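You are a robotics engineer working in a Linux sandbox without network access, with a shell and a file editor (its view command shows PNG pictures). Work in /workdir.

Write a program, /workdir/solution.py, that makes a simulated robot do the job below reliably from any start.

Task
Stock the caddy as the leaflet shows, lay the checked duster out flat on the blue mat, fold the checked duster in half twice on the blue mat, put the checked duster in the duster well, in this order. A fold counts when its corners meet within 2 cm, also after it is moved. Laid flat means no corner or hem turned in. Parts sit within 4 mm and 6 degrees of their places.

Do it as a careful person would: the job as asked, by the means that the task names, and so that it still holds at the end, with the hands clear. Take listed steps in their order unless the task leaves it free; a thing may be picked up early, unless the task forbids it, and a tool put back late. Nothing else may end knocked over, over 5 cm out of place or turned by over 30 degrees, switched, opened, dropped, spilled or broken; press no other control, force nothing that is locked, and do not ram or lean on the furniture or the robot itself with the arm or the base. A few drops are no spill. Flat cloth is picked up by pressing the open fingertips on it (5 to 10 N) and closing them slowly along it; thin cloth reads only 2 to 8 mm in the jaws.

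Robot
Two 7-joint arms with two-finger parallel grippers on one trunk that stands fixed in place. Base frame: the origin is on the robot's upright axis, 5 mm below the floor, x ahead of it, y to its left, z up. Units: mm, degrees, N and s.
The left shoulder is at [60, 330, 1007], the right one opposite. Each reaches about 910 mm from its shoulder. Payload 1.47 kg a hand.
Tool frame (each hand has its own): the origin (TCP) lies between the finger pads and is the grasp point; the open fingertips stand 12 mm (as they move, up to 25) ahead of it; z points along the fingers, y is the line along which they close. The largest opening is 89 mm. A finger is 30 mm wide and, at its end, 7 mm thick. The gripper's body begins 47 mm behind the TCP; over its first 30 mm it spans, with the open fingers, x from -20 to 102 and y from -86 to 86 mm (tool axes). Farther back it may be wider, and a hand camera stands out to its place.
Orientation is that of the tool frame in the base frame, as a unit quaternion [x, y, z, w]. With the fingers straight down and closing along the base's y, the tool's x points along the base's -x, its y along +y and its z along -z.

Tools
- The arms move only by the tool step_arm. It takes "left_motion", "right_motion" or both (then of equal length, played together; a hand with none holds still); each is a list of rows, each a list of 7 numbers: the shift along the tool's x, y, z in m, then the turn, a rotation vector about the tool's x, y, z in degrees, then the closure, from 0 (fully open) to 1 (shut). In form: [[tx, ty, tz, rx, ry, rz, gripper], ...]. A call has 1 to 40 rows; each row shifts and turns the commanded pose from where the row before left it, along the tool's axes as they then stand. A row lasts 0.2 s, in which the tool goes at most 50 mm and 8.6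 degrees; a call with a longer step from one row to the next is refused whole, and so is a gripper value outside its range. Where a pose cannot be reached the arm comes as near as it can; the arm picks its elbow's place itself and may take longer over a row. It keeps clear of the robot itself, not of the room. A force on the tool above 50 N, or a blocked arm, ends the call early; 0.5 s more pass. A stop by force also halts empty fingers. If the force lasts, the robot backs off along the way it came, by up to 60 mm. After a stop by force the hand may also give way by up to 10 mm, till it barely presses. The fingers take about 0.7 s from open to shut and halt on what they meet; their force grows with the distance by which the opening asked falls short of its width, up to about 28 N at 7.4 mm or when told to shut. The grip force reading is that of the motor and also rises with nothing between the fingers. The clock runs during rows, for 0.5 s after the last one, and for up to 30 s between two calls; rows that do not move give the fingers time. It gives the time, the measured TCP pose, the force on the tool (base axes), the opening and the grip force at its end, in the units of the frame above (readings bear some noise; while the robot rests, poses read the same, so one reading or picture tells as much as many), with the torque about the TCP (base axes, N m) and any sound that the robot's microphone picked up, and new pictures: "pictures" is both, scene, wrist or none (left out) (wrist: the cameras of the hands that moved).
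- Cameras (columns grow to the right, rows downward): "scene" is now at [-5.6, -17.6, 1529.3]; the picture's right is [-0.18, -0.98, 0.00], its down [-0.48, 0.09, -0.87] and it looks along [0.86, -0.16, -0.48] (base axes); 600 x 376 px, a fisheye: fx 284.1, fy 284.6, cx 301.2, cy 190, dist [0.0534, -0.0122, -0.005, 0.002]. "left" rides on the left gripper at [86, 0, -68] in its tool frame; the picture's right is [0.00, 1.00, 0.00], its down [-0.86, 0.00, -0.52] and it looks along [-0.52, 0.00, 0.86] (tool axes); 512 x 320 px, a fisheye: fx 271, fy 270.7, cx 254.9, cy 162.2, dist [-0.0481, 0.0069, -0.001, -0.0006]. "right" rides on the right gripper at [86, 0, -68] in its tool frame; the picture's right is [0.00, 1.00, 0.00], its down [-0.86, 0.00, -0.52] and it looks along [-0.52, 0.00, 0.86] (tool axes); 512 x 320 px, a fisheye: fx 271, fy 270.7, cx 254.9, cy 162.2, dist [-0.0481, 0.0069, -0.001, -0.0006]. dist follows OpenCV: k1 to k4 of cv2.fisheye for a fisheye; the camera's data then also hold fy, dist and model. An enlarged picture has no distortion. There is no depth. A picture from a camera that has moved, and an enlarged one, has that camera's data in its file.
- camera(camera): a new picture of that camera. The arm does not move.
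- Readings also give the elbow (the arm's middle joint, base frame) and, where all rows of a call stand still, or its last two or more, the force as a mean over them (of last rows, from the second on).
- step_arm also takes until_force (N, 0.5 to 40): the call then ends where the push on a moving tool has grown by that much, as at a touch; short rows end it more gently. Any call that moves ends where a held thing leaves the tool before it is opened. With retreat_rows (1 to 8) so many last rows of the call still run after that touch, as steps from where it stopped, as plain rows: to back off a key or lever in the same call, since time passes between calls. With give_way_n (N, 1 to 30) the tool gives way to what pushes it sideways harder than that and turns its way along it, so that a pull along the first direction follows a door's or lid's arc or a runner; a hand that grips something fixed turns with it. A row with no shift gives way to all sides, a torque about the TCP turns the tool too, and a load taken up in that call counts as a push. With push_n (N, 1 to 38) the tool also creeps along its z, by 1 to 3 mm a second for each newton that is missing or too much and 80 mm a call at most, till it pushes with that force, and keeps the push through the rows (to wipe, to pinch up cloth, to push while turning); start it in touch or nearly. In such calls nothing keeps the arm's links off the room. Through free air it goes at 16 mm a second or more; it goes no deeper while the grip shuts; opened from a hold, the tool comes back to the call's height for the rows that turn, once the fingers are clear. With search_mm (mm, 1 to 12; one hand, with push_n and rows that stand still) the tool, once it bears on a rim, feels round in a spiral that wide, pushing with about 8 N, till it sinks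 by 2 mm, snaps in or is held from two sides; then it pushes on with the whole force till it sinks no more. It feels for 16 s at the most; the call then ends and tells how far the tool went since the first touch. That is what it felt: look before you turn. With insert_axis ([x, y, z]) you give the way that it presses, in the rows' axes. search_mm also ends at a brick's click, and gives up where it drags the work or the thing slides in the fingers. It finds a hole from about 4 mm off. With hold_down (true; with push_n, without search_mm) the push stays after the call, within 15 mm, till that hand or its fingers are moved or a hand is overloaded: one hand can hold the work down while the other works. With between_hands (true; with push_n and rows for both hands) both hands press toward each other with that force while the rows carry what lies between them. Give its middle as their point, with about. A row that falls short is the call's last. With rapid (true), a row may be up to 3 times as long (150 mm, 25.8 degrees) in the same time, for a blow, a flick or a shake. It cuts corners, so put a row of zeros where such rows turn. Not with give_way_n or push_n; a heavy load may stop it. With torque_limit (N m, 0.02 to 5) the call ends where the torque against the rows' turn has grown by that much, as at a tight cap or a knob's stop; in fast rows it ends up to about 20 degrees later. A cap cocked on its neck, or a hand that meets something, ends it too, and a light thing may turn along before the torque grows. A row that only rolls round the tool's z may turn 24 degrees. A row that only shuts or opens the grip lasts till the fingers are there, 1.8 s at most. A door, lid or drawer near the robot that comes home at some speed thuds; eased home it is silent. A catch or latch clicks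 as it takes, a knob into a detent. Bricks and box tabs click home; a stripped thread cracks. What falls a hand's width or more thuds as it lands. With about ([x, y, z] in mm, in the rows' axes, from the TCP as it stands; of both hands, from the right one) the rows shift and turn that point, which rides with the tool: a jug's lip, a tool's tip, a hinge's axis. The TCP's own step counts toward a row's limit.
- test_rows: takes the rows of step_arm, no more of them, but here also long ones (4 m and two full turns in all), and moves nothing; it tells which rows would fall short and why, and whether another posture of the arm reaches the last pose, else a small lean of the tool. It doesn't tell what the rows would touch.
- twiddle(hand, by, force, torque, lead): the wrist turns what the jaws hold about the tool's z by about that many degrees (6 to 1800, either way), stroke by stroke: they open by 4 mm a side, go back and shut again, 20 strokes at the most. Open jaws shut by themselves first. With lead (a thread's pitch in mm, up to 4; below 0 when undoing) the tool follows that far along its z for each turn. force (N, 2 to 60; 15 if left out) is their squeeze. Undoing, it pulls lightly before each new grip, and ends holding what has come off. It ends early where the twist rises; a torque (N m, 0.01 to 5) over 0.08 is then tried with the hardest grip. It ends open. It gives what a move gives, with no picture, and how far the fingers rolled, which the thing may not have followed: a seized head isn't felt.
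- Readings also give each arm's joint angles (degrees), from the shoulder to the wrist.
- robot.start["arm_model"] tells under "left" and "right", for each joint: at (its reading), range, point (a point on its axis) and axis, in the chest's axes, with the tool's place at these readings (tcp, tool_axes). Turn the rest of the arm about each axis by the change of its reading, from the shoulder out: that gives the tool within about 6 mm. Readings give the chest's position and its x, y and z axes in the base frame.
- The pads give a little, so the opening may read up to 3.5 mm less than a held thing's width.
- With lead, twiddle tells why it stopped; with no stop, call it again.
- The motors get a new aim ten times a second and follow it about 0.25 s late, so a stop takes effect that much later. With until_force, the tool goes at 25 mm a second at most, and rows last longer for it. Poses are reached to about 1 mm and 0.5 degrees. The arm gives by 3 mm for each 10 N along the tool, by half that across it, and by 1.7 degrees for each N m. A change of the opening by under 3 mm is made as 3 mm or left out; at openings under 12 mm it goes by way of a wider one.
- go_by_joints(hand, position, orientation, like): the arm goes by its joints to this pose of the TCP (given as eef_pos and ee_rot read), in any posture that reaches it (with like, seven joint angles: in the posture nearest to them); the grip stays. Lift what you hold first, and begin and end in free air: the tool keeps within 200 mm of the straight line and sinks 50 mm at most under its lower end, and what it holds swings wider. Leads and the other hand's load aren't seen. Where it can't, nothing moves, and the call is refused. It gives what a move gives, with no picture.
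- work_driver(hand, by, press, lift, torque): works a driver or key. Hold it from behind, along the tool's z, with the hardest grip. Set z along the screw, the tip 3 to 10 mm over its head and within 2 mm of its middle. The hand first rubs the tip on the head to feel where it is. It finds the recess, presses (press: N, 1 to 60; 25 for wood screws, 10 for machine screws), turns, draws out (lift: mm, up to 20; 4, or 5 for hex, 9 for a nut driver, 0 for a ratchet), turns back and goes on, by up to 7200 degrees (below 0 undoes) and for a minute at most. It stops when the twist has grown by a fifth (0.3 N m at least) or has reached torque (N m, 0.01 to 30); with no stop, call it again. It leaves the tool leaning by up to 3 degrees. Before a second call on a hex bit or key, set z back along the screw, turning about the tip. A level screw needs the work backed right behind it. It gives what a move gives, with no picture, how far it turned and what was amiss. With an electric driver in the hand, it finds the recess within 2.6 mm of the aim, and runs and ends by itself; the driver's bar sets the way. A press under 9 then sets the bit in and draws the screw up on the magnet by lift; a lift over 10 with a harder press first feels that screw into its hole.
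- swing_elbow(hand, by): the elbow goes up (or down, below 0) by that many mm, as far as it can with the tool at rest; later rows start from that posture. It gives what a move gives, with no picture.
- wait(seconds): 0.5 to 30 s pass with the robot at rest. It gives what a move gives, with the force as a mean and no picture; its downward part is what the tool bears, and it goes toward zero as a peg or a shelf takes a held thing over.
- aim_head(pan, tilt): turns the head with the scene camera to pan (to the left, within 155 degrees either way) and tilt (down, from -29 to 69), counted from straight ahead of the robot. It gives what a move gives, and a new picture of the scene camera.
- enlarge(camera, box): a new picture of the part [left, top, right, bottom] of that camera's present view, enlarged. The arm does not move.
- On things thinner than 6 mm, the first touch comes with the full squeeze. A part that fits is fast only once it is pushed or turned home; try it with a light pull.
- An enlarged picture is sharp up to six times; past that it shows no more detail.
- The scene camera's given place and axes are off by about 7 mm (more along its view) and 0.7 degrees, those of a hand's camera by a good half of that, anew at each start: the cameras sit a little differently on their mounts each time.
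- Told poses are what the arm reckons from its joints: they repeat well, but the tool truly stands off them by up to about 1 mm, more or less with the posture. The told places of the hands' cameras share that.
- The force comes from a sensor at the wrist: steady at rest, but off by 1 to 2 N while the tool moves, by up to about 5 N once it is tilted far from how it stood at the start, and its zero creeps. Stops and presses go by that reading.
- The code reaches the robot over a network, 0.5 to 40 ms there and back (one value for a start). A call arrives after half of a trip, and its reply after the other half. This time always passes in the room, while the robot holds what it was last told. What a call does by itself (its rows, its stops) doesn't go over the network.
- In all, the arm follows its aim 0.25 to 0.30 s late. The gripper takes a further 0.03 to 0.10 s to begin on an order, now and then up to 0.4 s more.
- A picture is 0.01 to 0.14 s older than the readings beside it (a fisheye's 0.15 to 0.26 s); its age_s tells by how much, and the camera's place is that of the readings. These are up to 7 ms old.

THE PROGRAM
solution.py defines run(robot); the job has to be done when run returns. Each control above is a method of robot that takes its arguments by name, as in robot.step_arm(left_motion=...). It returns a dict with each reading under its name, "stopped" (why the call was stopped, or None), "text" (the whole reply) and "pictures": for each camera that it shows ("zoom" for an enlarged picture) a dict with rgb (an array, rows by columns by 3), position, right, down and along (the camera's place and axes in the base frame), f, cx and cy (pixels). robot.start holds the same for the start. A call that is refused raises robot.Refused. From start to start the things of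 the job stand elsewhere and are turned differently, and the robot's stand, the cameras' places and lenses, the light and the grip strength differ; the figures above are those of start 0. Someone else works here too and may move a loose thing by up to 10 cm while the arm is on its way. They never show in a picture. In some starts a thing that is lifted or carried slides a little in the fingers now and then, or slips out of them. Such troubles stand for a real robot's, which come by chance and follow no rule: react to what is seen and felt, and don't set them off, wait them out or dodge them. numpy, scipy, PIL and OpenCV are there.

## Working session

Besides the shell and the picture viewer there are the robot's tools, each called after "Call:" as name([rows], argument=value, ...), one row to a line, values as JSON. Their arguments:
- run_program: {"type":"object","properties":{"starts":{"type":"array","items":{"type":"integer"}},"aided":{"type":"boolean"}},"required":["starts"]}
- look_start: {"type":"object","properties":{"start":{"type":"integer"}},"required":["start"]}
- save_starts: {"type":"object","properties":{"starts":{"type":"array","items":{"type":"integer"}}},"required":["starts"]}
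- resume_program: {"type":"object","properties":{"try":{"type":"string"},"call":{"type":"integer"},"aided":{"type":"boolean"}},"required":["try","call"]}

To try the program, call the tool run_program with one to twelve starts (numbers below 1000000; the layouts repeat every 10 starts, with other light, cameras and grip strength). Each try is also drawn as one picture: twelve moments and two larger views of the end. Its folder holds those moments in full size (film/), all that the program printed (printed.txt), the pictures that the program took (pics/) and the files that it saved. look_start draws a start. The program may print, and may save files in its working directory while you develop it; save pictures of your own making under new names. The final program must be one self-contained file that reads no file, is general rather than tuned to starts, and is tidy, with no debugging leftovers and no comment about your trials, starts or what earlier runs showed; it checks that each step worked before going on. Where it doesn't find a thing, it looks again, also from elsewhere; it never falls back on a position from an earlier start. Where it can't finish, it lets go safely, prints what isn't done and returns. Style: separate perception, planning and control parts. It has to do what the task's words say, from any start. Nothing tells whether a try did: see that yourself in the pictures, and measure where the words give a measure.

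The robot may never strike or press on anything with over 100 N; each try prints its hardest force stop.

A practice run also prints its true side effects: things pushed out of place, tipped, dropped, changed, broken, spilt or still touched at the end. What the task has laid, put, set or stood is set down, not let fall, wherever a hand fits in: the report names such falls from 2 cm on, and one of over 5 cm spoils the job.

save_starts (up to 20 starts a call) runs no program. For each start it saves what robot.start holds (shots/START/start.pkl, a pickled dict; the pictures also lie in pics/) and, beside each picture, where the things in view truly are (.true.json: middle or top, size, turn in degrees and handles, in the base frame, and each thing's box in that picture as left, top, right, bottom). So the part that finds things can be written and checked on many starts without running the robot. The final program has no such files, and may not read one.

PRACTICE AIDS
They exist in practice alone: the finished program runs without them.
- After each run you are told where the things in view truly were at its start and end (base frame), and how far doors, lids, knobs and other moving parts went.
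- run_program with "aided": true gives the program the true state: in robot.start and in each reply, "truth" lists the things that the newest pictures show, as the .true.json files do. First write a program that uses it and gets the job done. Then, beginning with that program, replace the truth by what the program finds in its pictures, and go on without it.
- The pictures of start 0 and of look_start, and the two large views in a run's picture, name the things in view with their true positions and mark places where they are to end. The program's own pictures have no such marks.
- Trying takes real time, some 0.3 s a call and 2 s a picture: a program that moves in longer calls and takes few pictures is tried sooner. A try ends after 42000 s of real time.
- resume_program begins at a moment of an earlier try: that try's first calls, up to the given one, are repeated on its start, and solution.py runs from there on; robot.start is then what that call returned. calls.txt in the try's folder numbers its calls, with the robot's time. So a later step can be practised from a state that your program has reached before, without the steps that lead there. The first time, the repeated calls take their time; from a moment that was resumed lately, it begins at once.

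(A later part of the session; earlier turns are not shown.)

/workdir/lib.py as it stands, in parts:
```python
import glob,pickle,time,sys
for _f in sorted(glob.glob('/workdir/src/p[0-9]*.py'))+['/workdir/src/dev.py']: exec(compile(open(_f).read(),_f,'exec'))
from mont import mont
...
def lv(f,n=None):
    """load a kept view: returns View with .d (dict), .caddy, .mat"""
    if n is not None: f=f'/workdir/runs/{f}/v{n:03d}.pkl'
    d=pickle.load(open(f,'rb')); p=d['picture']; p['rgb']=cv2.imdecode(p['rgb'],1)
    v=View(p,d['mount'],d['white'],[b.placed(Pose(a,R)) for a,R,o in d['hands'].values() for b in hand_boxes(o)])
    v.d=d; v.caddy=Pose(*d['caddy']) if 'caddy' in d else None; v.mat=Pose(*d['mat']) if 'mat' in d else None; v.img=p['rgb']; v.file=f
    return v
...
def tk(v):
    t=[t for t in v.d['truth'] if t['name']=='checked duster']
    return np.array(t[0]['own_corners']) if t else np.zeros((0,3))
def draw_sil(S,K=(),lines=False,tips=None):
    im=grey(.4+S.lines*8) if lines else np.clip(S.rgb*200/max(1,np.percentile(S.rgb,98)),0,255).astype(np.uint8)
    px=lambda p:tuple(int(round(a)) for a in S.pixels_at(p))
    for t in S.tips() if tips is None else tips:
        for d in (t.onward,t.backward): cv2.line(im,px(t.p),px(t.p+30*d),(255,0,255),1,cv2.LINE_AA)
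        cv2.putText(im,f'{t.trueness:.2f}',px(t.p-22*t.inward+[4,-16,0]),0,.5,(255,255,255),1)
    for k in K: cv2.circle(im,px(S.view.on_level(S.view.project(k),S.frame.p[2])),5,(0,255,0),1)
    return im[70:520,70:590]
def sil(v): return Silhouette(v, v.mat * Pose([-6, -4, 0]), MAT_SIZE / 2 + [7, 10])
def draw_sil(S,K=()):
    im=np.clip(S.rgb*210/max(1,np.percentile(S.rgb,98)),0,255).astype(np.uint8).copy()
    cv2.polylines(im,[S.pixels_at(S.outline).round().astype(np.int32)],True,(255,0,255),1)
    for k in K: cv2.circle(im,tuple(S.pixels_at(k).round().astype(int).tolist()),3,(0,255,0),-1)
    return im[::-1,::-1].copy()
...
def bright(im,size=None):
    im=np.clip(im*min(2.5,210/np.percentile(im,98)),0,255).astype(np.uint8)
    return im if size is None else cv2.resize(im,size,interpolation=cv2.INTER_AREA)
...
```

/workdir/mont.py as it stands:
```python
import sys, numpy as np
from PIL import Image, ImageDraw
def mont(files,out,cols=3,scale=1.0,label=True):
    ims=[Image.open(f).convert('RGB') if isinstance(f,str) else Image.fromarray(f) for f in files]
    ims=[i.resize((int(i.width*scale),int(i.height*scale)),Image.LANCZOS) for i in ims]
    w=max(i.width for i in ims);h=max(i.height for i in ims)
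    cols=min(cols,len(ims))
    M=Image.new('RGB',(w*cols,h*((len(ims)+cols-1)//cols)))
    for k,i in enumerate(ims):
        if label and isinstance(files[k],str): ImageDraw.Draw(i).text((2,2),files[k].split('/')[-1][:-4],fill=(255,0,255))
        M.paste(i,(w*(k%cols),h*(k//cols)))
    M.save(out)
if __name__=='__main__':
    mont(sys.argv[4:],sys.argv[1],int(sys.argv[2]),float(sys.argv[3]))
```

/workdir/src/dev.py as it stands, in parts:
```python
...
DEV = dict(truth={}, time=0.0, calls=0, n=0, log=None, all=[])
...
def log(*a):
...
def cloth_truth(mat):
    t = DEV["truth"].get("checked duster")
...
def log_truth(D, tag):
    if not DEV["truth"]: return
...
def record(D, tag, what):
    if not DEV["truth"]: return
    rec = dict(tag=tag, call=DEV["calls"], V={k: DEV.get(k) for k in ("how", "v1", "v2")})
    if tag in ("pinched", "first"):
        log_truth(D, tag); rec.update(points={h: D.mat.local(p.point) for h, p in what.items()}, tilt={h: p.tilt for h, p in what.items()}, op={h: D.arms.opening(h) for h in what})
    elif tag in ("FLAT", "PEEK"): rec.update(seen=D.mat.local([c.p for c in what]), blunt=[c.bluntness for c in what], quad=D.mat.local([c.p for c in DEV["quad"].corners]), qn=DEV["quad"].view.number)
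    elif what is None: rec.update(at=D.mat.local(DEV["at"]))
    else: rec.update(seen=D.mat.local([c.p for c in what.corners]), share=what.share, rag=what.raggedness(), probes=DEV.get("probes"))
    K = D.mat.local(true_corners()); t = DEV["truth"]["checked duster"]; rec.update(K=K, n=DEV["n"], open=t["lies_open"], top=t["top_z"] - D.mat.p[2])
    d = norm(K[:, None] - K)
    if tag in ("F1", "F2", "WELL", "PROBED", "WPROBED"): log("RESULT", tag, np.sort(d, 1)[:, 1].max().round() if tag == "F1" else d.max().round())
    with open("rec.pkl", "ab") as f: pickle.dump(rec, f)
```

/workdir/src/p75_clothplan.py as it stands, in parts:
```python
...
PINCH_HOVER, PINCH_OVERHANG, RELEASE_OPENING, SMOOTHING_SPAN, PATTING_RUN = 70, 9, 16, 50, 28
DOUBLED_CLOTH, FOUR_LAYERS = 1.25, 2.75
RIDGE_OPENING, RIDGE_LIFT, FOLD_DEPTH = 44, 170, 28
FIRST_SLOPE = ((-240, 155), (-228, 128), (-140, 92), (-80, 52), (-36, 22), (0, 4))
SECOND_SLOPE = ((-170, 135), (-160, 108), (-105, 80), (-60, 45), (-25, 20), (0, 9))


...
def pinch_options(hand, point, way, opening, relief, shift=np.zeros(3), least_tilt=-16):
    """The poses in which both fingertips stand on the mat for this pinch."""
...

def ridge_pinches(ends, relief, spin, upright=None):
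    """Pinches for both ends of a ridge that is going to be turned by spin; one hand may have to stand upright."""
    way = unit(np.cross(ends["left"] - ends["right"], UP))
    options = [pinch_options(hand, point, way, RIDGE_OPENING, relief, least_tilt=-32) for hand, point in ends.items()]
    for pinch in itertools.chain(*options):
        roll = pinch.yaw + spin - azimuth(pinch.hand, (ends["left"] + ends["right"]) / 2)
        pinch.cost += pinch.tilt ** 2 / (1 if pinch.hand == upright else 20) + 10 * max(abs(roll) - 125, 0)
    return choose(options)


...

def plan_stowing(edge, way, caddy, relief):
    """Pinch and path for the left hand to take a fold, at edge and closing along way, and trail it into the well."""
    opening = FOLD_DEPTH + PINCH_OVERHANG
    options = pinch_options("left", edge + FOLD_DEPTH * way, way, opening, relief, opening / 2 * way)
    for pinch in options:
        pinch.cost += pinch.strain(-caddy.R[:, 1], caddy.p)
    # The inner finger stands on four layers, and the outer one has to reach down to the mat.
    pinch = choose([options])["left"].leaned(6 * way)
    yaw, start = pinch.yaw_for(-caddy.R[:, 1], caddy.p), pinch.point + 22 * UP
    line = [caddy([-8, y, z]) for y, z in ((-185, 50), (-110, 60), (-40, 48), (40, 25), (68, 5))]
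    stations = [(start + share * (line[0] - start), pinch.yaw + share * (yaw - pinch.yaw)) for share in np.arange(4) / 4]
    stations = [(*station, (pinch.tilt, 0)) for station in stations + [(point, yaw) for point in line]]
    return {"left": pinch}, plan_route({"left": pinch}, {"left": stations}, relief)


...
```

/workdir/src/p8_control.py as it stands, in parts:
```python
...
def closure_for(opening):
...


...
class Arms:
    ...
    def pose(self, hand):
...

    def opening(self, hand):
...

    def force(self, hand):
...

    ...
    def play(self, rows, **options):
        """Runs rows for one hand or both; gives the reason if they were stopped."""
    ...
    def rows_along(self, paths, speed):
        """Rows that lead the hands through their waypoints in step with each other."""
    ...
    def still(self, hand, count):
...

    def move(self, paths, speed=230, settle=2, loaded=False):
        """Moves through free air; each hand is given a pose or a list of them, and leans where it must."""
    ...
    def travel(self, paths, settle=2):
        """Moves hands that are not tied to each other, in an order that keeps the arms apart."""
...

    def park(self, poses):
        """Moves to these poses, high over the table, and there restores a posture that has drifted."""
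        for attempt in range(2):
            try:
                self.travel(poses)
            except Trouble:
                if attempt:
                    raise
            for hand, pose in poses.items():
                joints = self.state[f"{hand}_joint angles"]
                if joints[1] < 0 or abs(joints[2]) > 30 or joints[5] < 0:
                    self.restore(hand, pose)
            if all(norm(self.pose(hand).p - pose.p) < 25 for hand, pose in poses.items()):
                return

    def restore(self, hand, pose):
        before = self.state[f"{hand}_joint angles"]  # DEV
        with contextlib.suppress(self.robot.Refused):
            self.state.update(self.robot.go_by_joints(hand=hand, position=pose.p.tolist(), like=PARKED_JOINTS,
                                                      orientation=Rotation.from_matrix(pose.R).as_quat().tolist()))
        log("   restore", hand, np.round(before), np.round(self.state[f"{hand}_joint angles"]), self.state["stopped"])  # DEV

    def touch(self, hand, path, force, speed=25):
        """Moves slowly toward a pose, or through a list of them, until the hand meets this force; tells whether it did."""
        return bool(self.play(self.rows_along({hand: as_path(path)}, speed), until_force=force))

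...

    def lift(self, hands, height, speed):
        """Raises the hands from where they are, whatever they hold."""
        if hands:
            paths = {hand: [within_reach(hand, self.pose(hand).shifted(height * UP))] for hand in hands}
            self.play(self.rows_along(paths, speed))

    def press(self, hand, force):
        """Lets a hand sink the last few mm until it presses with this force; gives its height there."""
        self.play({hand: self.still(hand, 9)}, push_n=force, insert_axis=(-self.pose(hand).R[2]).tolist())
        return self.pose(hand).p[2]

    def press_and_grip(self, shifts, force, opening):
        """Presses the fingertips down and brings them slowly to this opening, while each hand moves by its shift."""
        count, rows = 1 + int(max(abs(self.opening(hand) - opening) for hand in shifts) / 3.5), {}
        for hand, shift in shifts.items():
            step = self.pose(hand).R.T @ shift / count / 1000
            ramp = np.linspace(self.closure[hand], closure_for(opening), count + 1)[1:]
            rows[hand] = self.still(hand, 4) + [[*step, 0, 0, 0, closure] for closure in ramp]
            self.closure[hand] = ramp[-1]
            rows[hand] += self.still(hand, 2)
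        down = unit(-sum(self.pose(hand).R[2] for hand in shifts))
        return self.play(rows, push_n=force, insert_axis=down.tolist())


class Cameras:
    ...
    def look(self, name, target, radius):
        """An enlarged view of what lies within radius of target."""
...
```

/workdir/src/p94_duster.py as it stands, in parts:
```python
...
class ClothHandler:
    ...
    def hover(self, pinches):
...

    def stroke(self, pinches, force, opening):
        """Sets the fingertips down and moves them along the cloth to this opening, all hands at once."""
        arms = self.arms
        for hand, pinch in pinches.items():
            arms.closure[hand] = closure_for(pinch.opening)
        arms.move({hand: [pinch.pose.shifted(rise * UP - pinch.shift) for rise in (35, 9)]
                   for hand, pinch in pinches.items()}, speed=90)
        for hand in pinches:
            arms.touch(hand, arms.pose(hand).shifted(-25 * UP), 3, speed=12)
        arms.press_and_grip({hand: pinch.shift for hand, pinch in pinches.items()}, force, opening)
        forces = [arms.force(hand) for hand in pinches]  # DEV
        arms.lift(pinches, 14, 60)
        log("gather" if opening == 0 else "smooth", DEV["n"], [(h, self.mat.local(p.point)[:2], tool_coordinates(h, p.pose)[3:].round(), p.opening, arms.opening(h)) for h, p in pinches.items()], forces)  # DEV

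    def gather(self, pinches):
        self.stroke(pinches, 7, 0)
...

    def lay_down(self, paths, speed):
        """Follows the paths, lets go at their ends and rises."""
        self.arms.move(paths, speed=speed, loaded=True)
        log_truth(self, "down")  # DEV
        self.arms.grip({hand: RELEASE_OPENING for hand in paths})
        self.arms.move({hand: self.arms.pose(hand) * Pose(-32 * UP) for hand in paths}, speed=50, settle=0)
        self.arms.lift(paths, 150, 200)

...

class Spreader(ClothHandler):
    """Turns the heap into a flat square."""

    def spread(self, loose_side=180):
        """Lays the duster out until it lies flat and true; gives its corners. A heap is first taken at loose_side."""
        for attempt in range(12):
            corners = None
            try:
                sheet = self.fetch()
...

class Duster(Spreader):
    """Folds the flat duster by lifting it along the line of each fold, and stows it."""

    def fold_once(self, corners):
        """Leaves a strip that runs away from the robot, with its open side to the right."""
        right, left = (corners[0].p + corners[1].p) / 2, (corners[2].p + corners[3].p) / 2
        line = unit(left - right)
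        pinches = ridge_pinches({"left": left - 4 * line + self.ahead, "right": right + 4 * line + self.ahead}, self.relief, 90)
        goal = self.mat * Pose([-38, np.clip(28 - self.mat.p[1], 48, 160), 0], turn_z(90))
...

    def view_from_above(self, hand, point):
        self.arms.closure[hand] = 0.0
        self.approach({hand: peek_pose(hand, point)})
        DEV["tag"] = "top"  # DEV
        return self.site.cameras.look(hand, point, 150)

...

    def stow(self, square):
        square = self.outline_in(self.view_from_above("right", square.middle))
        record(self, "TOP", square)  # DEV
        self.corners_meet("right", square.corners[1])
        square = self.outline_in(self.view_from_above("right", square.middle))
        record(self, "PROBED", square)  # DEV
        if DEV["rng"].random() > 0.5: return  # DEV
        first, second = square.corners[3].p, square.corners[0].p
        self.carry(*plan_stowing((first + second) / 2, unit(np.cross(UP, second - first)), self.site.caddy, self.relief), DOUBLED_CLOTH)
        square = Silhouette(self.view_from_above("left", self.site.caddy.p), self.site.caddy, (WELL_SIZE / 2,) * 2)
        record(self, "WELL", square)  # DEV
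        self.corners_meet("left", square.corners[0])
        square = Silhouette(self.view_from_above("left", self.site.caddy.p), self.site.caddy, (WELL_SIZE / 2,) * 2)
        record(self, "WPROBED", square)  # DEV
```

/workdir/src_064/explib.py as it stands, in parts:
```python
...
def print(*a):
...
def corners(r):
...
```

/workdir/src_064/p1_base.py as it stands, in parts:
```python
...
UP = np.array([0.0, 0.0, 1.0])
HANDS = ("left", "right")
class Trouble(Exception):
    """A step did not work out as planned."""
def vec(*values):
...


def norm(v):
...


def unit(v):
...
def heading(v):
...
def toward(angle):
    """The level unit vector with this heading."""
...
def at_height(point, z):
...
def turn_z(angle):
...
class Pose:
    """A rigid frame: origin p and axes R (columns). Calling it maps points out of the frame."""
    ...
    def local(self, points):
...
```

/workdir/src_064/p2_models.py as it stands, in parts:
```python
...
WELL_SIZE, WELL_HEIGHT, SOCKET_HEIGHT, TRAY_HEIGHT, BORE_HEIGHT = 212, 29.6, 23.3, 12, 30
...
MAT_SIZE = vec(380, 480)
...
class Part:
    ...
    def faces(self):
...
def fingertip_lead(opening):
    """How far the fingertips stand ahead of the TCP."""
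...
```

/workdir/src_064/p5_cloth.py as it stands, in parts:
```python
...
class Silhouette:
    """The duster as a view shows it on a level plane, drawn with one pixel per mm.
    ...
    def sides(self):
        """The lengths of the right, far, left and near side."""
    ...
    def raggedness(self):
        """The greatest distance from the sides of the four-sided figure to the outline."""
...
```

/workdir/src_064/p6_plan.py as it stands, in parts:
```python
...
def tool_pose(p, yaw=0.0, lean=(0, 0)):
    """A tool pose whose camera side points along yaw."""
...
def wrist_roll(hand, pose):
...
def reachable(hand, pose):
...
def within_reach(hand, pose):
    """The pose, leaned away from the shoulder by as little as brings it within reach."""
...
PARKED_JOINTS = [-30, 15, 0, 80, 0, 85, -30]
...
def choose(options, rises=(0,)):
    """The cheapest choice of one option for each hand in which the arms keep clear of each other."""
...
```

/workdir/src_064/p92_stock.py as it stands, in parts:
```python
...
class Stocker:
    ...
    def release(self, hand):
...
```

```bash
cd /workdir && cat runs/084*/log.txt | cut -c1-260 | tail -40; cat runs/083*/log.txt | cut -c1-260 | tail -32
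```

```text
c14 t558 slid [[ 0.3 -0.3  2.9] [ 1.3 -0.6  2.5]]
c18 t564    slid 3 [[-219,177,-9],[-223,-101,-9],[60,-108,2],[70,178,-1]] open 0.96 top 5
c20 t570 bent [[57 11 -4 133 70 -39 51] [10 -11 -16 162 -25 -32 100]]
c21 t573 low [[62 46 3 134 54 -60 89] [14 49 -3 162 1 -89 93]]
c23 t573    before [4 5] [[-219,177,-9],[-223,-101,-9],[60,-108,2],[70,178,-1]] open 0.96 top 5 [[-237.2  163.3   -2. ] [-236.9  -87.6   -2.6]] [43.90 43.90] [[-0.3 -0.2  0. ] [ 0.6 -1.6 -0.6]]
c24 t576 in [[59 47 1 131 52 -57 88] [13 47 -4 159 -1 -83 93]]
c26 t576    in [6 7] [[-219,177,-9],[-223,-101,-8],[60,-108,2],[70,178,-1]] open 0.96 top 5 [[-208.5  161.9   -1.9] [-207.3  -86.9   -1.8]] [43.90 43.90] [[-0.3 -0.2  0. ] [ 0.5 -1.1 -0.8]]
c29 t584    shut [8 9] [[-216,174,4],[-222,-97,3],[60,-108,2],[68,179,-1]] open 0.95 top 9 [[-208.4  162.    -1.9] [-207.4  -86.8   -1.8]] [2.00 9.90] [[-0.2 -0.2  0. ] [ 0.5 -1.2 -0.7]]
c31 t589    hang 10 [[-243,176,305],[-250,-95,303],[-228,-108,31],[-204,177,29]] open 0.13 top 308
c32 t594 far [[49 46 -11 107 39 -43 79] [5 34 -1 131 -8 -55 92]]
c33 t594    half 11 [[-8,175,139],[-15,-97,136],[-164,-94,-2],[-151,191,-2]] open 0.6 top 141
c36 t597 aim 13 [[-90,184,68],[-109,-87,66],[-164,-94,-2],[-151,191,-2]] open 0.55 top 71
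c39 t599    down [14 15] [[-145,185,20],[-165,-88,19],[-164,-94,-2],[-151,191,-2]] open 0.5 top 23 [[-137.7  173.6   14.5] [-150.1  -77.7   13.8]] [2.00 10.60] [[-0.3 -0.4 -0.1] [ 1.  -0.9 -0.4]]
c41 t604 up [[60 16 -2 130 73 -42 52] [9 -12 1 168 0 -37 90]]
c42 t608    restore left [ 60.  16.  -2. 130.  73. -42.  52.] [-10.  14.   3.  81.  -1.  85.  -7.] None
c43 t611    restore right [  9. -11.   1. 168.   0. -37.  90.] [-25.  15.  -5.  76.   1.  89. -29.] None
c45 t612 LOOK 16 share 0.41 [277 192 266 105] rag 30 | [[-180,107,8],[-194,-108,24],[-212,-72,-95],[-142,160,-2]] open 0.41 top 30
c45 t612 RESULT F1 126.00
c50 t624 slid [[-1.2 -0.2  3.4]]
c54 t630 LOOK 17 share 0.49 [141 265 169 266] rag 17 | [[-148,107,7],[-155,-119,19],[-217,-73,-59],[-113,160,-2]] open 0.48 top 28
c60 t645 slid [[ 0.4 -0.6  3.1] [ 0.5 -0.8  3.1]]
c64 t651    slid 18 [[-221,115,5],[-137,-101,15],[-213,-95,-55],[-206,179,-2]] open 0.46 top 28
c66 t658 bent [[-3 25 63 128 69 -57 37] [9 -11 -4 163 -8 -32 93]]
c67 t661 low [[26 60 40 128 48 -82 65] [16 48 5 161 10 -88 92]]
c69 t661    before [19 20] [[-221,115,5],[-137,-101,15],[-213,-95,-55],[-206,179,-2]] open 0.46 top 28 [[-236.8  155.9   -2.7] [-237.3  -50.5   -1.6]] [43.60 43.90] [[-0.3 -0.4 -0.4] [ 0.5 -1.1 -0.2]]
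c70 t664 in [[25 59 38 125 47 -78 62] [15 46 4 157 8 -82 91]]
c72 t664    in [21 22] [[-221,115,5],[-137,-101,15],[-213,-95,-55],[-206,179,-2]] open 0.46 top 28 [[-208.3  154.4   -2.1] [-207.1  -49.6   -1.8]] [43.60 43.90] [[-0.5  0.1 -0.6] [ 0.3 -1.  -0.4]]
c75 t666    shut [23 24] [[-221,116,5],[-136,-100,16],[-217,-95,-47],[-207,179,4]] open 0.46 top 28 [[-207.7  154.4   -0.4] [-207.4  -49.6   -1.9]] [2.00 1.30] [[ 0.3 -0.1  2.1] [ 0.3 -1.  -0.6]]
c77 t671    hang 25 [[-202,129,22],[-228,-93,50],[-262,-76,255],[-233,181,300]] open 0.14 top 301
c78 t676 far [[18 53 33 100 42 -58 46] [4 35 6 131 1 -56 86]]
c79 t676    half 26 [[-180,143,-1],[-139,-133,6],[-15,-96,93],[1,182,134]] open 0.59 top 136
c82 t679 aim 28 [[-181,143,-1],[-139,-132,7],[-59,-47,10],[60,191,60]] open 0.63 top 64
c85 t681    down [29 30] [[-179,143,-1],[-139,-132,7],[-82,-36,-1],[5,193,14]] open 0.54 top 20 [[  4.3 166.1  10.9] [-115.9  -34.4   15.3]] [2.00 1.30] [[-2.9 -4.8 -0.5] [ 2.9  3.1 -0.2]]
c87 t688    off left [658.5   4.4 962.1  80.2  59.1 -10.2] 5.20 1.13 202.49 [18.30 36.60 33.50 99.40 71.50 -44.50 25.00] []
c87 t688    off right [ 535.9 -208.5  962.1  -79.8   59.    10.6] 3.30 0.87 400.04 [8.00 -4.30 12.20 159.90 15.00 -35.40 83.60] []
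c87 t688 up [[18 37 34 99 72 -44 25] [8 -4 12 160 15 -35 84]]
c88 t691    restore left [ 18.  37.  34.  99.  72. -44.  25.] [-10.  14.   3.  81.  -1.  85.  -7.] None
c89 t694    restore right [  8.  -4.  12. 160.  15. -36.  84.] [-28.  15.   0.  76.   0.  89. -28.] None
c91 t695 LOOK 31 share 0.62 [139 288 225 289] rag 12 | [[-179,143,-1],[-139,-132,7],[-77,-30,-1],[11,189,21]] open 0.57 top 27
c91 t695 RESULT F2 354.00
c5 t578 LOOK 1 share 0.51 [301 141 289 139] rag 6 | [[-178,31,0],[107,38,5],[109,48,-2],[-181,41,-2]] open 0.48 top 12
c5 t578 foot 190.00 115 215.00
c7 t580 LOOK 2 share 0.51 [301 142 289 139] rag 6 | [[-178,31,0],[107,38,5],[109,48,-2],[-181,41,-2]] open 0.48 top 12
c12 t592 slid [ 1.3 -1.2  2.9]
c16 t598    slid 3 [[-219,28,-2],[63,41,5],[67,51,-2],[-221,38,-8]] open 0.48 top 11
c18 t605 bent [[0 25 61 127 70 -57 37] [14 -5 20 155 36 -33 72]]
c19 t608 low [[34 59 32 127 48 -82 72] [25 53 18 150 30 -88 88]]
c21 t608    before [4 5] [[-219,28,-2],[63,41,5],[67,51,-2],[-221,38,-8]] open 0.48 top 11 [[-237.2  149.7   -1.7] [-236.6   49.1   -2. ]] [43.60 43.90] [[-0.4 -0.3 -0.6] [ 0.4 -1.3 -0.6]]
c22 t610 in [[32 59 30 124 46 -79 70] [24 52 17 147 28 -83 86]]
c24 t610    in [6 7] [[-219,28,-2],[63,41,5],[67,51,-2],[-221,38,-8]] open 0.48 top 11 [[-207.7  149.9   -1.7] [-207.4   49.5   -1.8]] [43.60 43.90] [[-0.4 -0.7 -0.3] [ 0.4 -1.1 -0.6]]
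c27 t618    shut [8 9] [[-216,29,4],[63,42,5],[67,51,-2],[-218,39,3]] open 0.48 top 11 [[-207.6  149.9   -0.8] [-207.6   49.6   -1.4]] [3.30 2.60] [[-0.2 -0.6  2.1] [ 0.3 -0.6  0.7]]
c29 t624    hang 10 [[-244,30,304],[-207,38,31],[-218,49,22],[-245,40,303]] open 0.08 top 305
c30 t629 far [[79 59 -50 113 25 -33 121] [13 40 15 125 19 -59 74]]
c31 t629    half 11 [[-20,29,138],[-156,24,-2],[-166,38,2],[-21,39,137]] open 0.3 top 139
c34 t633    down [12 13] [[-161,26,21],[-156,24,-2],[-166,37,2],[-163,36,20]] open 0.26 top 21 [[-153.7  146.9   13.1] [-153.9   46.2   14. ]] [3.30 2.60] [[-0.5 -1.7 -0.6] [ 0.6  0.1 -0.8]]
c36 t638 up [[129 41 -78 140 43 -12 104] [16 -2 29 157 49 -40 69]]
c37 t642    restore left [129.  41. -78. 140.  43. -12. 104.] [-10.  14.   3.  81.  -1.  85.  -7.] None
c38 t646    restore right [ 16.  -2.  29. 157.  49. -40.  69.] [-25.  15.  -4.  76.   1.  89. -29.] None
c40 t648 LOOK 14 share 0.28 [155 148 154 147] rag 3 | [[-166,26,3],[-156,24,-2],[-166,37,0],[-168,35,1]] open 0.26 top 15
c40 t648 RESULT F2 17.00
```

```bash
cd /workdir && cat > tmp/o.py <<'E'
import sys; sys.path.insert(0,'/workdir')
from lib import *
ims=[]
for r,n in (('083_start54',3),('084_start54',3)):
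    v=lv(r,n); w=sil(v).warmth
    S=Silhouette(v, v.mat*Pose([-30,0,0]), MAT_SIZE/2+[35,10], 0.72*w)
    print(w, v.mat.local([c.p for c in S.corners]).round().tolist(), v.mat.local(tk(v)).round().tolist())
    ims.append(cv2.resize(draw_sil(S,tk(v)),(400,360)))
for n,y,i in ((12,182,3),(13,-107,0)):
    v=lv('084_start54',n); s=1 if i==3 else -1
    S=Silhouette(v, v.mat*Pose([-135,y-s*25,0]), (67,70))
    print(v.mat.local([c.p for c in S.corners]).round().tolist(), v.mat.local(tk(v)).round().tolist())
    ims.append(cv2.resize(draw_sil(S,tk(v)),(400,360))); ims.append(cv2.resize(bright(v.img),(400,360)))
mont(ims,'tmp/a.png',3)
E
python3 tmp/o.py
```

```text
0.6273444294929504 [[-229.0, 27.0, 0.0], [72.0, 38.0, 0.0], [62.0, 179.0, 0.0], [-234.0, 162.0, 0.0]] [[-219.0, 28.0, -2.0], [63.0, 41.0, 5.0], [67.0, 51.0, -2.0], [-221.0, 38.0, -8.0]]
0.6263535618782043 [[-235.0, -106.0, 0.0], [66.0, -108.0, 0.0], [72.0, 181.0, 0.0], [-231.0, 181.0, 0.0]] [[-219.0, 177.0, -9.0], [-223.0, -101.0, -9.0], [60.0, -108.0, 2.0], [70.0, 178.0, -1.0]]
[[-159.0, 87.0, 0.0], [-68.0, 87.0, 0.0], [-68.0, 192.0, 0.0], [-157.0, 189.0, 0.0]] [[-90.0, 184.0, 68.0], [-109.0, -87.0, 66.0], [-164.0, -94.0, -2.0], [-151.0, 191.0, -2.0]]
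[[-171.0, -93.0, 0.0], [-68.0, -105.0, 0.0], [-68.0, -12.0, 0.0], [-164.0, -12.0, 0.0]] [[-90.0, 184.0, 68.0], [-109.0, -87.0, 66.0], [-164.0, -94.0, -2.0], [-151.0, 191.0, -2.0]]
```

View /workdir/tmp/a.png

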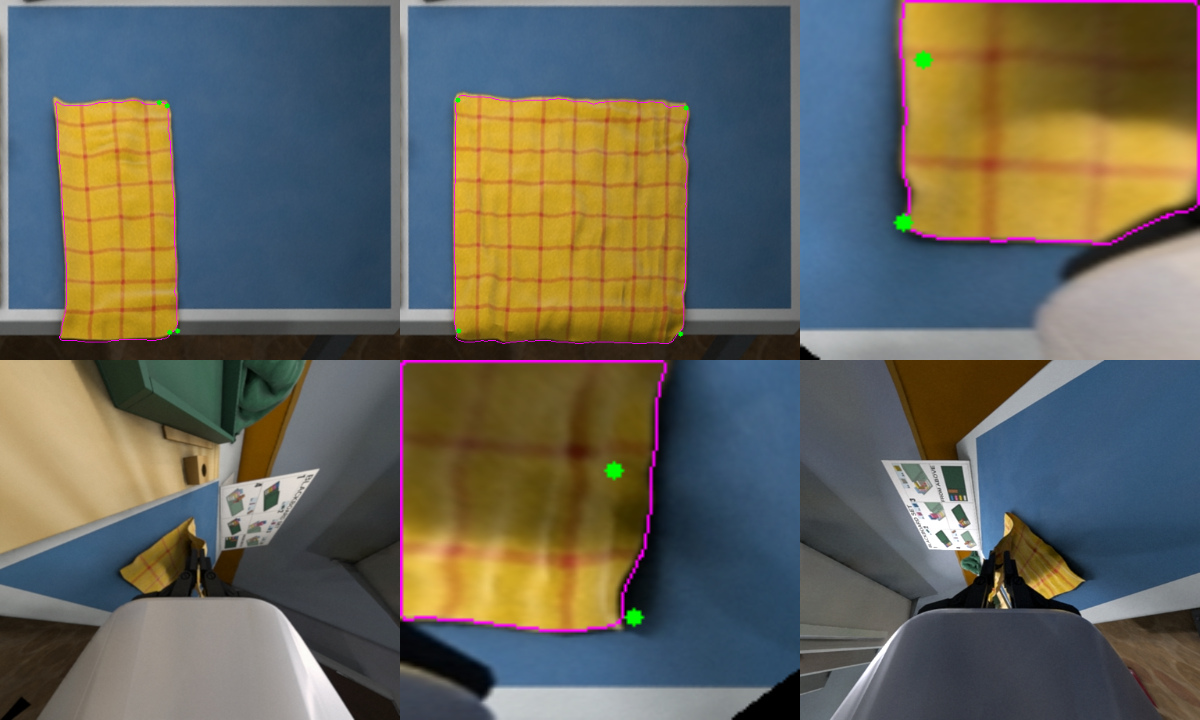

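```bash
cd /workdir && mkdir -p old && cp src/p75_clothplan.py old/p75_ridge.py && cp src/p94_duster.py old/p94_ridge.py && python3 - <<'E'
import re
p='src/p75_clothplan.py'; s=open(p).read()
s=s.replace('''DOUBLED_CLOTH, FOUR_LAYERS = 1.25, 2.75
RIDGE_OPENING, RIDGE_LIFT, FOLD_DEPTH = 44, 170, 28
FIRST_SLOPE = ((-240, 155), (-228, 128), (-140, 92), (-80, 52), (-36, 22), (0, 4))
SECOND_SLOPE = ((-170, 135), (-160, 108), (-105, 80), (-60, 45), (-25, 20), (0, 9))
''','''DOUBLED_CLOTH, CRUSHED_HEM, FOLD_DEPTH = 1.25, 5, 28
''')
a=s.index('def ridge_pinches'); b=s.index('def plan_stowing')
s=s[:a]+'''def displacement(start, goal, spin):
    """The motion that takes start to goal and turns things about it by spin."""
    return Pose(goal, turn_z(spin)) * Pose(-start)


def shoving_options(hand, point, way, opening, motions, relief):
    """The ways to stand the open fingers on the cloth from which the hand can follow all the motions."""
    options = []
    for press in pinch_options(hand, point, way, opening, relief):
        poses = [motion * press.pose for motion in motions]
        rolls = np.unwrap([wrist_roll(hand, pose) for pose in (press.pose, *poses)], period=360)
        if np.abs(rolls).max() < 140 and all(reachable(hand, pose) for pose in poses):
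            options.append(press)
    return options


'''+s[b:]
s+='''

# A hem that juts out over the table's front edge is taken by its faces. Places are in the mat's frame.
OVERHANG, TOE_IN, SCOOP_OPENING, SCOOP_LEAN = 19, 10, 44, 56
SCOOP_X = TABLE_EDGE - 4
LEVEL_JOINTS = [40, -10, 0, 130, 0, -50, 90]
OUTWARD = {"left": 1, "right": -1}
# Stations (x, z, lean) that let the cloth hang before the table, then trail its lower half onto the mat.
TURNOVER = ((SCOOP_X, 40, SCOOP_LEAN), (-190, 120, 62), (-120, 300, 68), (-230, 300, 64), (-230, 220, 62),
            (-130, 150, 68), (0, 135, 70))
TRAILED_HEM = -158


def level_pose(hand, mat, tip, lean=SCOOP_LEAN, opening=0):
    """A tool pose with the fingers one above the other, pointing away from the robot, and the lower one at tip."""
    way = mat.yaw - OUTWARD[hand] * TOE_IN
    R = tool_pose(mat.p, way + 90 * OUTWARD[hand], lean * toward(way)).R
    return Pose(mat(tip) - R @ [0, -np.sign(R[2, 1]) * opening / 2, fingertip_lead(opening)], R)


def level_paths(mat, places, stations, opening=0):
    """For each hand the level poses at these stations (x, z[, lean]), counted from its place."""
    return {hand: [level_pose(hand, mat, place + vec(x, 0, z), *lean, opening=opening) for x, z, *lean in stations]
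            for hand, place in places.items()}


def matching_places(grips, held, free):
    """Where the fingertips go from grips to put the held corners on the free ones, as nearly as the hem's length lets them."""
    left, right = (grips[hand] + free[hand] - held[hand] for hand in HANDS)
    excess = norm(left - right) - norm(grips["left"] - grips["right"])
    yielding = (excess - np.clip(excess, -2, 5)) / 2 * unit(left - right)
    return {"left": left - yielding, "right": right + yielding}
'''
open(p,'w').write(s)

p='src/p8_control.py'; s=open(p).read()
a=s.index('    def restore(self'); b=s.index('    def touch(self')
s=s[:a]+'''    def swing(self, hand, pose, like):
        """Goes to a pose by way of the joints, into the posture that is nearest to like; tells whether it got there."""
        before = self.state[f"{hand}_joint angles"]  # DEV
        self.aims.pop(hand, None)
        with contextlib.suppress(self.robot.Refused):
            self.state.update(self.robot.go_by_joints(hand=hand, position=pose.p.tolist(), like=like,
                                                      orientation=Rotation.from_matrix(pose.R).as_quat().tolist()))
        log("   restore", hand, np.round(before), np.round(self.state[f"{hand}_joint angles"]), self.state["stopped"])  # DEV
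        return norm(self.pose(hand).p - pose.p) < 25

'''+s[b:]
s=s.replace('''        for attempt in range(2):
            try:
                self.travel(poses)''','''        for hand, pose in poses.items():
            if self.state[f"{hand}_joint angles"][5] < 0:
                self.swing(hand, pose, PARKED_JOINTS)
        for attempt in range(2):
            try:
                self.travel(poses)''').replace("self.restore(hand, pose)","self.swing(hand, pose, PARKED_JOINTS)")
s=s.replace('''    def press(self, hand, force):
        """Lets a hand sink the last few mm until it presses with this force; gives its height there."""
        self.play({hand: self.still(hand, 9)}, push_n=force, insert_axis=(-self.pose(hand).R[2]).tolist())
        return self.pose(hand).p[2]
''','''    def play_pressing(self, rows, force):
        """Runs rows while the hands keep pressing down with this force."""
        return self.play(rows, push_n=force, insert_axis=unit(-sum(self.pose(hand).R[2] for hand in rows)).tolist())

    def press(self, hand, force):
        """Lets a hand sink the last few mm until it presses with this force; gives its height there."""
        self.play_pressing({hand: self.still(hand, 9)}, force)
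        return self.pose(hand).p[2]

    def wipe(self, paths, force):
        """Follows level paths with the fingertips pressed down."""
        rows = {hand: self.still(hand, 3) + r + self.still(hand, 2) for hand, r in self.rows_along(paths, 45).items()}
        if self.play_pressing(rows, force):
            raise Trouble("a sliding hand was stopped")
''').replace('''        down = unit(-sum(self.pose(hand).R[2] for hand in shifts))
        return self.play(rows, push_n=force, insert_axis=down.tolist())
''','''        return self.play_pressing(rows, force)
''')
open(p,'w').write(s)
E
grep -n "MAT_SIZE\|TABLE_LEVEL\|WELL_SIZE\|DUSTER_SIZE" src/p2_models.py; sed -n 1,60p src/p2_models.py
```

```text
19:WELL_SIZE, WELL_HEIGHT, SOCKET_HEIGHT, TRAY_HEIGHT, BORE_HEIGHT = 212, 29.6, 23.3, 12, 30
20:BOARD_LEVEL, TABLE_LEVEL = -5, -16
23:         *walls((0, 0), (WELL_SIZE, WELL_SIZE), 5, WELL_HEIGHT, "green"),
29:MAT_SIZE = vec(380, 480)
33:                  {"mat": 1}, [Rim((0, 0, 0), MAT_SIZE, "mat", leeway=0, sides=Rim.sides[:3])])
36:BOARD = [Box.spanning((-218, 122), (-179, 321), (TABLE_LEVEL, BOARD_LEVEL)),
154:DUSTER_SIZE, CHECK_PITCH, CHECK_MARGIN = 285.0, 39.0, 25.0

# Colours after white balance: hue, its spread, least and most saturation.
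COLOURS = {
    "green": (150, 48, 0.10, 1.2),
    "mat": (215, 32, 0.28, 1.2),
    "blue": (210, 26, 0.24, 1.2),
    "pink": (342, 33, 0.14, 0.66),
    "yellow": (53, 17, 0.48, 1.2),
    "white": (0, 360, -1.0, 0.24),
    "red": (0, 21, 0.55, 1.2),
    "wood": (28, 16, 0.26, 0.78),
}
MOUNT_DEVIATION = (5, 5, 5, 0.6, 0.6, 0.6)
QUARTER_TURNS = Rotation.create_group("O").as_matrix().round()

# The caddy's frame lies in the middle of the duster well's floor, x away from the robot, y to the sockets.
SOCKETS = {"blue": (76, 214.5), "pink": (24, 214.5), "yellow": (-28, 214.5), "white": (-80, 214.5)}
TRAY, BORE = (45.3, 137.2), (-68, 137.2)
WELL_SIZE, WELL_HEIGHT, SOCKET_HEIGHT, TRAY_HEIGHT, BORE_HEIGHT = 212, 29.6, 23.3, 12, 30
BOARD_LEVEL, TABLE_LEVEL = -5, -16
CADDY = [Box.spanning((-111, 111), (-111, 253), (BOARD_LEVEL, 0), "green"),
         *walls(BORE, (17.5, 17.5), 9, BORE_HEIGHT, "green"),
         *walls((0, 0), (WELL_SIZE, WELL_SIZE), 5, WELL_HEIGHT, "green"),
         *walls(TRAY, (113.5, 39.5), 3.5, TRAY_HEIGHT, "green"),
         *(wall for colour, at in SOCKETS.items() for wall in walls(at, (26.2, 60.2), 3.6, SOCKET_HEIGHT, colour))]
CADDY_RIMS = [Rim((0, 0, WELL_HEIGHT), (222, 222), "green"), Rim((*BORE, BORE_HEIGHT), (35.5, 35.5), "bright"),
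              *(Rim((*at, SOCKET_HEIGHT), size, "bright", sign) for at in SOCKETS.values()
                for size, sign in (((33.4, 67.4), 1), ((26.2, 60.2), -1)))]
MAT_SIZE = vec(380, 480)
CADDY_MODEL = Model(CADDY, {"green": 1, "blue": 2, "pink": 2, "yellow": 2}, CADDY_RIMS)
# The mat's far end is left out, because the leaflet may stand on it.
MAT_MODEL = Model([Box.spanning((-190, 100), (-240, 240), (-0.1, 0), "mat"), Box.spanning((100, 125), (-260, 260), (-0.1, 0))],
                  {"mat": 1}, [Rim((0, 0, 0), MAT_SIZE, "mat", leeway=0, sides=Rim.sides[:3])])
# The board under the caddy, with the chalk holder's stand and the cleats that the cartons come between.
STAND = (-20, -155)
BOARD = [Box.spanning((-218, 122), (-179, 321), (TABLE_LEVEL, BOARD_LEVEL)),
         *(wall.placed(Pose(BOARD_LEVEL * UP)) for wall in walls(STAND, (18, 18), 9, 24, "")),
         *(Box(Pose([x, y, -1]), vec(7, 34, 8)) for x in (-189, -156) for y in (15, 103, 191, 279))]


@dataclass(eq=False)
class Part:
    """A box-shaped part. Its frame lies in its middle with z up; mark is its dark label or felt.

    Where the fingers have no room beside its seat, it slides down the last bit inside the seat's walls.
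    The jaws hold it with an opening that falls short of its width by squeeze.
    """
    name: str
    colour: str
    size: np.ndarray
    place: tuple
    mouth: float
    mark: Box = None
    rounding: float = 0.0
    slide: float = 0.0
    squeeze: float = 9.0
    spins, floor = (0, 180), 0.0

    def box(self, pose):
        return Box(pose, self.size)
```

```bash
cd /workdir && python3 - <<'E'
p='src/p2_models.py'; s=open(p).read()
s=s.replace("MAT_SIZE = vec(380, 480)\n","# The mat's frame lies in its middle; it lies square with the table's front edge.\nMAT_SIZE, TABLE_EDGE = vec(380, 480), -205\n")
open(p,'w').write(s)

p='src/p94_duster.py'; s=open(p).read()
s=s.replace('''    def stroke(self, pinches, force, opening):
        """Sets the fingertips down and moves them along the cloth to this opening, all hands at once."""
        arms = self.arms
        for hand''','''    def set_down(self, pinches):
        arms = self.arms
        for hand''').replace('''speed=12)
        arms.press_and_grip(''','''speed=12)

    def stroke(self, pinches, force, opening):
        """Sets the fingertips down and moves them along the cloth to this opening."""
        arms = self.arms
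        self.set_down(pinches)
        arms.press_and_grip(''')
a=s.index('    def lay_down('); b=s.index('class Spreader')
s=s[:a]+'''    def release(self, hands):
        self.arms.grip(dict.fromkeys(hands, RELEASE_OPENING))
        self.arms.play(self.arms.rows_along({hand: [self.arms.pose(hand) * Pose(-32 * UP)] for hand in hands}, 50))
        self.arms.lift(hands, 150, 200)

    def lay_down(self, paths, speed):
        """Follows the paths, lets go at their ends and rises."""
        self.arms.move(paths, speed=speed, loaded=True)
        log_truth(self, "down")  # DEV
        self.release(paths)

    def carry(self, pinches, paths, least_opening):
        """Pinches the cloth and lays it down along the paths."""
        self.hover(pinches)
        self.stroke(pinches, 5, 0)
        record(self, "pinched", pinches)  # DEV
        if min(map(self.arms.opening, pinches)) < least_opening:
            raise Trouble("the fingers did not catch the duster")
        self.lay_down(paths, 90)

    def let_go(self):
        """Lowers whatever the hands still hold onto the mat, opens them and raises them."""
        arms, paths = self.arms, {}
        arms.aims.clear()
        for hand in HANDS:
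            if arms.closure[hand] == 1 and arms.opening(hand) > 0.5:
                pose = arms.pose(hand)
                place = self.mat(np.clip(self.mat.local(pose.p), [-120, -200, 35], [self.far_hem, 200, 35]))
                above = at_height(place, max(pose.p[2], place[2]))
                paths[hand] = [within_reach(hand, Pose(p, pose.R)) for p in (at_height(pose.p, above[2]), above, place)]
        if paths:
            arms.play(arms.rows_along(paths, 80))
            self.release(paths)
        arms.grip(dict.fromkeys(HANDS, 30))
        arms.lift([hand for hand in HANDS if arms.pose(hand).p[2] < self.mat.p[2] + 180], 170, 120)


'''+s[b:]
a=s.index('class Duster(Spreader)'); b=s.index('    def view_from_above')
s=s[:a]+'''class Folder(Spreader):
    """Folds the duster: takes its near hem over the table's edge, turns it over and lays that hem on the other one."""

    def shove(self, points, motions, opening):
        """Presses open fingers on the cloth at these points, from left to right, and slides it through the motions."""
        crews = [[hand] for hand in HANDS] if len(points) == 2 else [HANDS]
        presses = choose([[press for hand in crew for press in shoving_options(hand, point, self.left, opening, motions, self.relief)]
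                          for crew, point in zip(crews, points)])
        self.hover(presses)
        self.set_down(presses)
        self.arms.wipe({hand: [motion * self.arms.pose(hand) for motion in motions] for hand in presses}, 3)
        log("slid", [(h, p.tilt, self.arms.force(h)) for h, p in presses.items()])  # DEV
        self.arms.lift(presses, 30, 60)
        self.arms.lift(presses, 170, 200)
        return self.look()

    def turn_left(self, sheet, goal):
        """Slides the cloth to goal with a quarter turn, where its corners stay on the mat meanwhile."""
        first, second, third, fourth = (corner.p for corner in sheet.corners)
        middle, spin = (first + second + third + fourth) / 4, 180 - heading(third - second + fourth - first) + self.mat.yaw
        room = MAT_SIZE / 2 + 5 - norm(third - first) / 2
        pivot = self.mat([*np.clip(self.mat.local(goal)[:2], -room, room), 0])
        stations = ((pivot, spin / 20), (pivot, spin / 2), (pivot, spin * 0.9), (goal, spin))
        return self.shove([middle], [displacement(middle, *station) for station in stations], 80)

    def push_over_edge(self, sheet):
        """Slides the cloth until its near hem juts out over the table's edge; gives that hem's ends."""
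        right, far_right, far_left, left = (corner.p for corner in sheet.corners)
        middle, along = (right + left) / 2, unit(left - right)
        goal = self.mat([TABLE_EDGE - OVERHANG, self.mat.local(middle)[1], 0])
        motion, inward = displacement(middle, goal, heading(self.left) - heading(along)), np.cross(along, UP)
        if norm(left - right) > 200:
            slid = self.shove([left + 60 * inward - 50 * along, right + 60 * inward + 50 * along], [motion], 60)
        else:
            slid = self.shove([middle + 75 * inward], [motion], 80)
        log("slid off", [slid.corners[k].p - motion(p) for k, p in ((1, far_right), (2, far_left))])  # DEV
        if max(norm(slid.corners[1].p - motion(far_right)), norm(slid.corners[2].p - motion(far_left))) > 20:
            raise Trouble("the duster did not slide as it should")
        return {"left": self.mat.local(motion(left)), "right": self.mat.local(motion(right))}

    def scoop(self, grips):
        """Raises the lower fingers under the jutting hem at these places and shuts the upper ones on it."""
        arms, hands = self.arms, HANDS
        for hand, grip in grips.items():
            arms.closure[hand] = closure_for(SCOOP_OPENING)
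            if not arms.swing(hand, level_pose(hand, self.mat, grip + [60, 40 * OUTWARD[hand], 220], 60), LEVEL_JOINTS):
                raise Trouble("the hands cannot get to the table's edge")
        joints(self, "bent")  # DEV
        arms.move(level_paths(self.mat, grips, [(-24, 60)], SCOOP_OPENING), speed=150, settle=0)
        for _ in range(3):
            places = {hand: grips[hand] for hand in hands}
            arms.closure.update(dict.fromkeys(hands, closure_for(SCOOP_OPENING)))
            arms.move(level_paths(self.mat, places, [(-24, 15), (-24, -24), (0, -24)], SCOOP_OPENING), speed=60)
            joints(self, "low"); wrists(self, "under")  # DEV
            arms.move(level_paths(self.mat, places, [(-1, -8), (0, 3)], SCOOP_OPENING), speed=30, settle=1)
            wrists(self, "scooped")  # DEV
            arms.move_and_grip(level_paths(self.mat, places, [(0, 3)]), 0, 12)
            wrists(self, "shut")  # DEV
            hands = [hand for hand in HANDS if not 1 < arms.opening(hand) < CRUSHED_HEM]
            if not hands:
                return
            arms.grip(dict.fromkeys(hands, 25))
        raise Trouble("the fingers did not catch the hem")

    def trailed_corner(self, hand, y):
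        """Where the hand's camera finds the corner that lies below it, in the mat's frame."""
        DEV["tag"] = "aim"  # DEV
        view = self.site.cameras.look(hand, self.mat([TRAILED_HEM + 15, y, 0]), 80)
        sheet = Silhouette(view, self.mat * Pose([TRAILED_HEM + 25, y - OUTWARD[hand] * 15, 0]), (70, 55))
        corner = self.mat.local(sheet.corners[0 if hand == "right" else 3].p)
        log("trailed", view.number, corner, sheet.share)  # DEV
        if norm(corner - [TRAILED_HEM, y, 0]) > 45:
            raise Trouble("the lower half did not come to lie flat")
        return corner

    def fold(self, sheet, insets):
        """Folds the cloth in half with the crease on the far side; the hands hold it so far from its sides."""
        arms, mat = self.arms, self.mat
        held = self.push_over_edge(sheet)
        grips = {hand: vec(SCOOP_X, held[hand][1] - OUTWARD[hand] * inset, 0) for hand, inset in zip(HANDS, insets)}
        self.scoop(grips)
        lanes = {hand: grip * [0, 1, 0] for hand, grip in grips.items()}
        arms.move(level_paths(mat, lanes, TURNOVER[:4]), speed=110, loaded=True)
        joints(self, "hang")  # DEV
        arms.move(level_paths(mat, lanes, TURNOVER[4:]), speed=90, loaded=True)
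        joints(self, "far")  # DEV
        arms.move(level_paths(mat, lanes, [(TRAILED_HEM + 70, 65, 62)]), speed=70, loaded=True, settle=3)
        places = matching_places(grips, held, {hand: self.trailed_corner(hand, held[hand][1]) for hand in HANDS})
        log("places", grips, held, places, cloth_truth(mat))  # DEV
        arms.move(level_paths(mat, places, [(19, 26), (1, 14)]), speed=70, loaded=True)
        wrists(self, "down")  # DEV
        if min(map(arms.opening, HANDS)) < 1:
            raise Trouble("the duster slipped out of the fingers")
        arms.grip(dict.fromkeys(HANDS, 14))
        arms.move(level_paths(mat, places, [(-35, 26)]), speed=70, settle=0)
        arms.move(level_paths(mat, places, [(-20, 200, 62)]))
        joints(self, "up")  # DEV
        return self.look()

    def fold_twice(self, sheet):
        """Leaves a square with the second crease on its left side."""
        strip = self.fold(sheet, (34, 34))
        record(self, "F1", strip)  # DEV
        if not (0.46 < strip.share < 0.6 and strip.raggedness() < 18):
            raise Trouble("the first fold went wrong")
        strip = self.turn_left(strip, self.mat([-35, np.clip(-60 - self.mat.p[1], 0, 160), 0]))
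        record(self, "TURNED", strip)  # DEV
        square = self.fold(strip, (16, 28))
        record(self, "F2", square)  # DEV
        if not (0.22 < square.share < 0.32 and square.raggedness() < 18):
            raise Trouble("the second fold went wrong")
        return self.turn_left(square, self.mat([0, 140, 0]))


class Duster(Folder):
    """Stows the folded duster."""

'''+s[b:]
a=s.index('    def stow(self, square)')
s=s[:a]+'''    def stow(self, square):
        record(self, "READY", square)  # DEV
        first, second = square.corners[2].p, square.corners[3].p
        self.carry(*plan_stowing((first + second) / 2, unit(np.cross(UP, second - first)), self.site.caddy, self.relief), DOUBLED_CLOTH)
        square = Silhouette(self.view_from_above("left", self.site.caddy.p), self.site.caddy, (WELL_SIZE / 2,) * 2)
        record(self, "WELL", square)  # DEV
'''
open(p,'w').write(s)

p='src/p8_control.py'; s=open(p).read()
s=s.replace('''    def lift(self, hands''','''    def move_and_grip(self, paths, opening, speed):
        """Follows short paths while the fingers go evenly to this opening."""
        rows = {hand: np.array(r) for hand, r in self.rows_along(paths, speed).items()}
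        for hand, r in rows.items():
            r[:, 6] = np.linspace(self.closure[hand], closure_for(opening), len(r) + 1)[1:]
            self.closure[hand] = closure_for(opening)
        return self.play({hand: [*r, *self.still(hand, 3)] for hand, r in rows.items()})

    def lift(self, hands''')
open(p,'w').write(s)

p='src/dev.py'; s=open(p).read()
s=s.replace('''if tag in ("F1", "F2", "WELL", "PROBED", "WPROBED"): log("RESULT", tag, np.sort(d, 1)[:, 1].max().round() if tag == "F1" else d.max().round())''','''if tag in ("F1", "TURNED", "F2", "READY", "WELL", "PROBED", "WPROBED"): log("RESULT", tag, np.sort(d, 1)[:, 1].max().round() if tag in ("F1", "TURNED") else d.max().round(), cloth_truth(D.mat) if tag == "WELL" else "")''')
s+='''def joints(D, tag): log("J", tag, [np.round(D.arms.state[f"{h}_joint angles"]).astype(int).tolist() for h in HANDS])
def wrists(D, tag, r=60):
    DEV["tag"] = tag; v = [D.site.cameras.look(h, D.arms.pose(h)([0, 0, 25]), r).number for h in HANDS] if tag in DEV.get("shots", ()) else None
    log("  ", tag, v, cloth_truth(D.mat) if v else "", [D.mat.local(D.arms.pose(h)([0, 0, 25])) for h in HANDS], [D.arms.opening(h) for h in HANDS], [D.arms.force(h) for h in HANDS])
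'''
open(p,'w').write(s)
E
echo "" > exp/none.py
./mk.sh exp/none.py 'DEV["shots"]=("under","scooped","shut"); D.stow(D.fold_twice(D.look()))'
```

```text
(no output)
```

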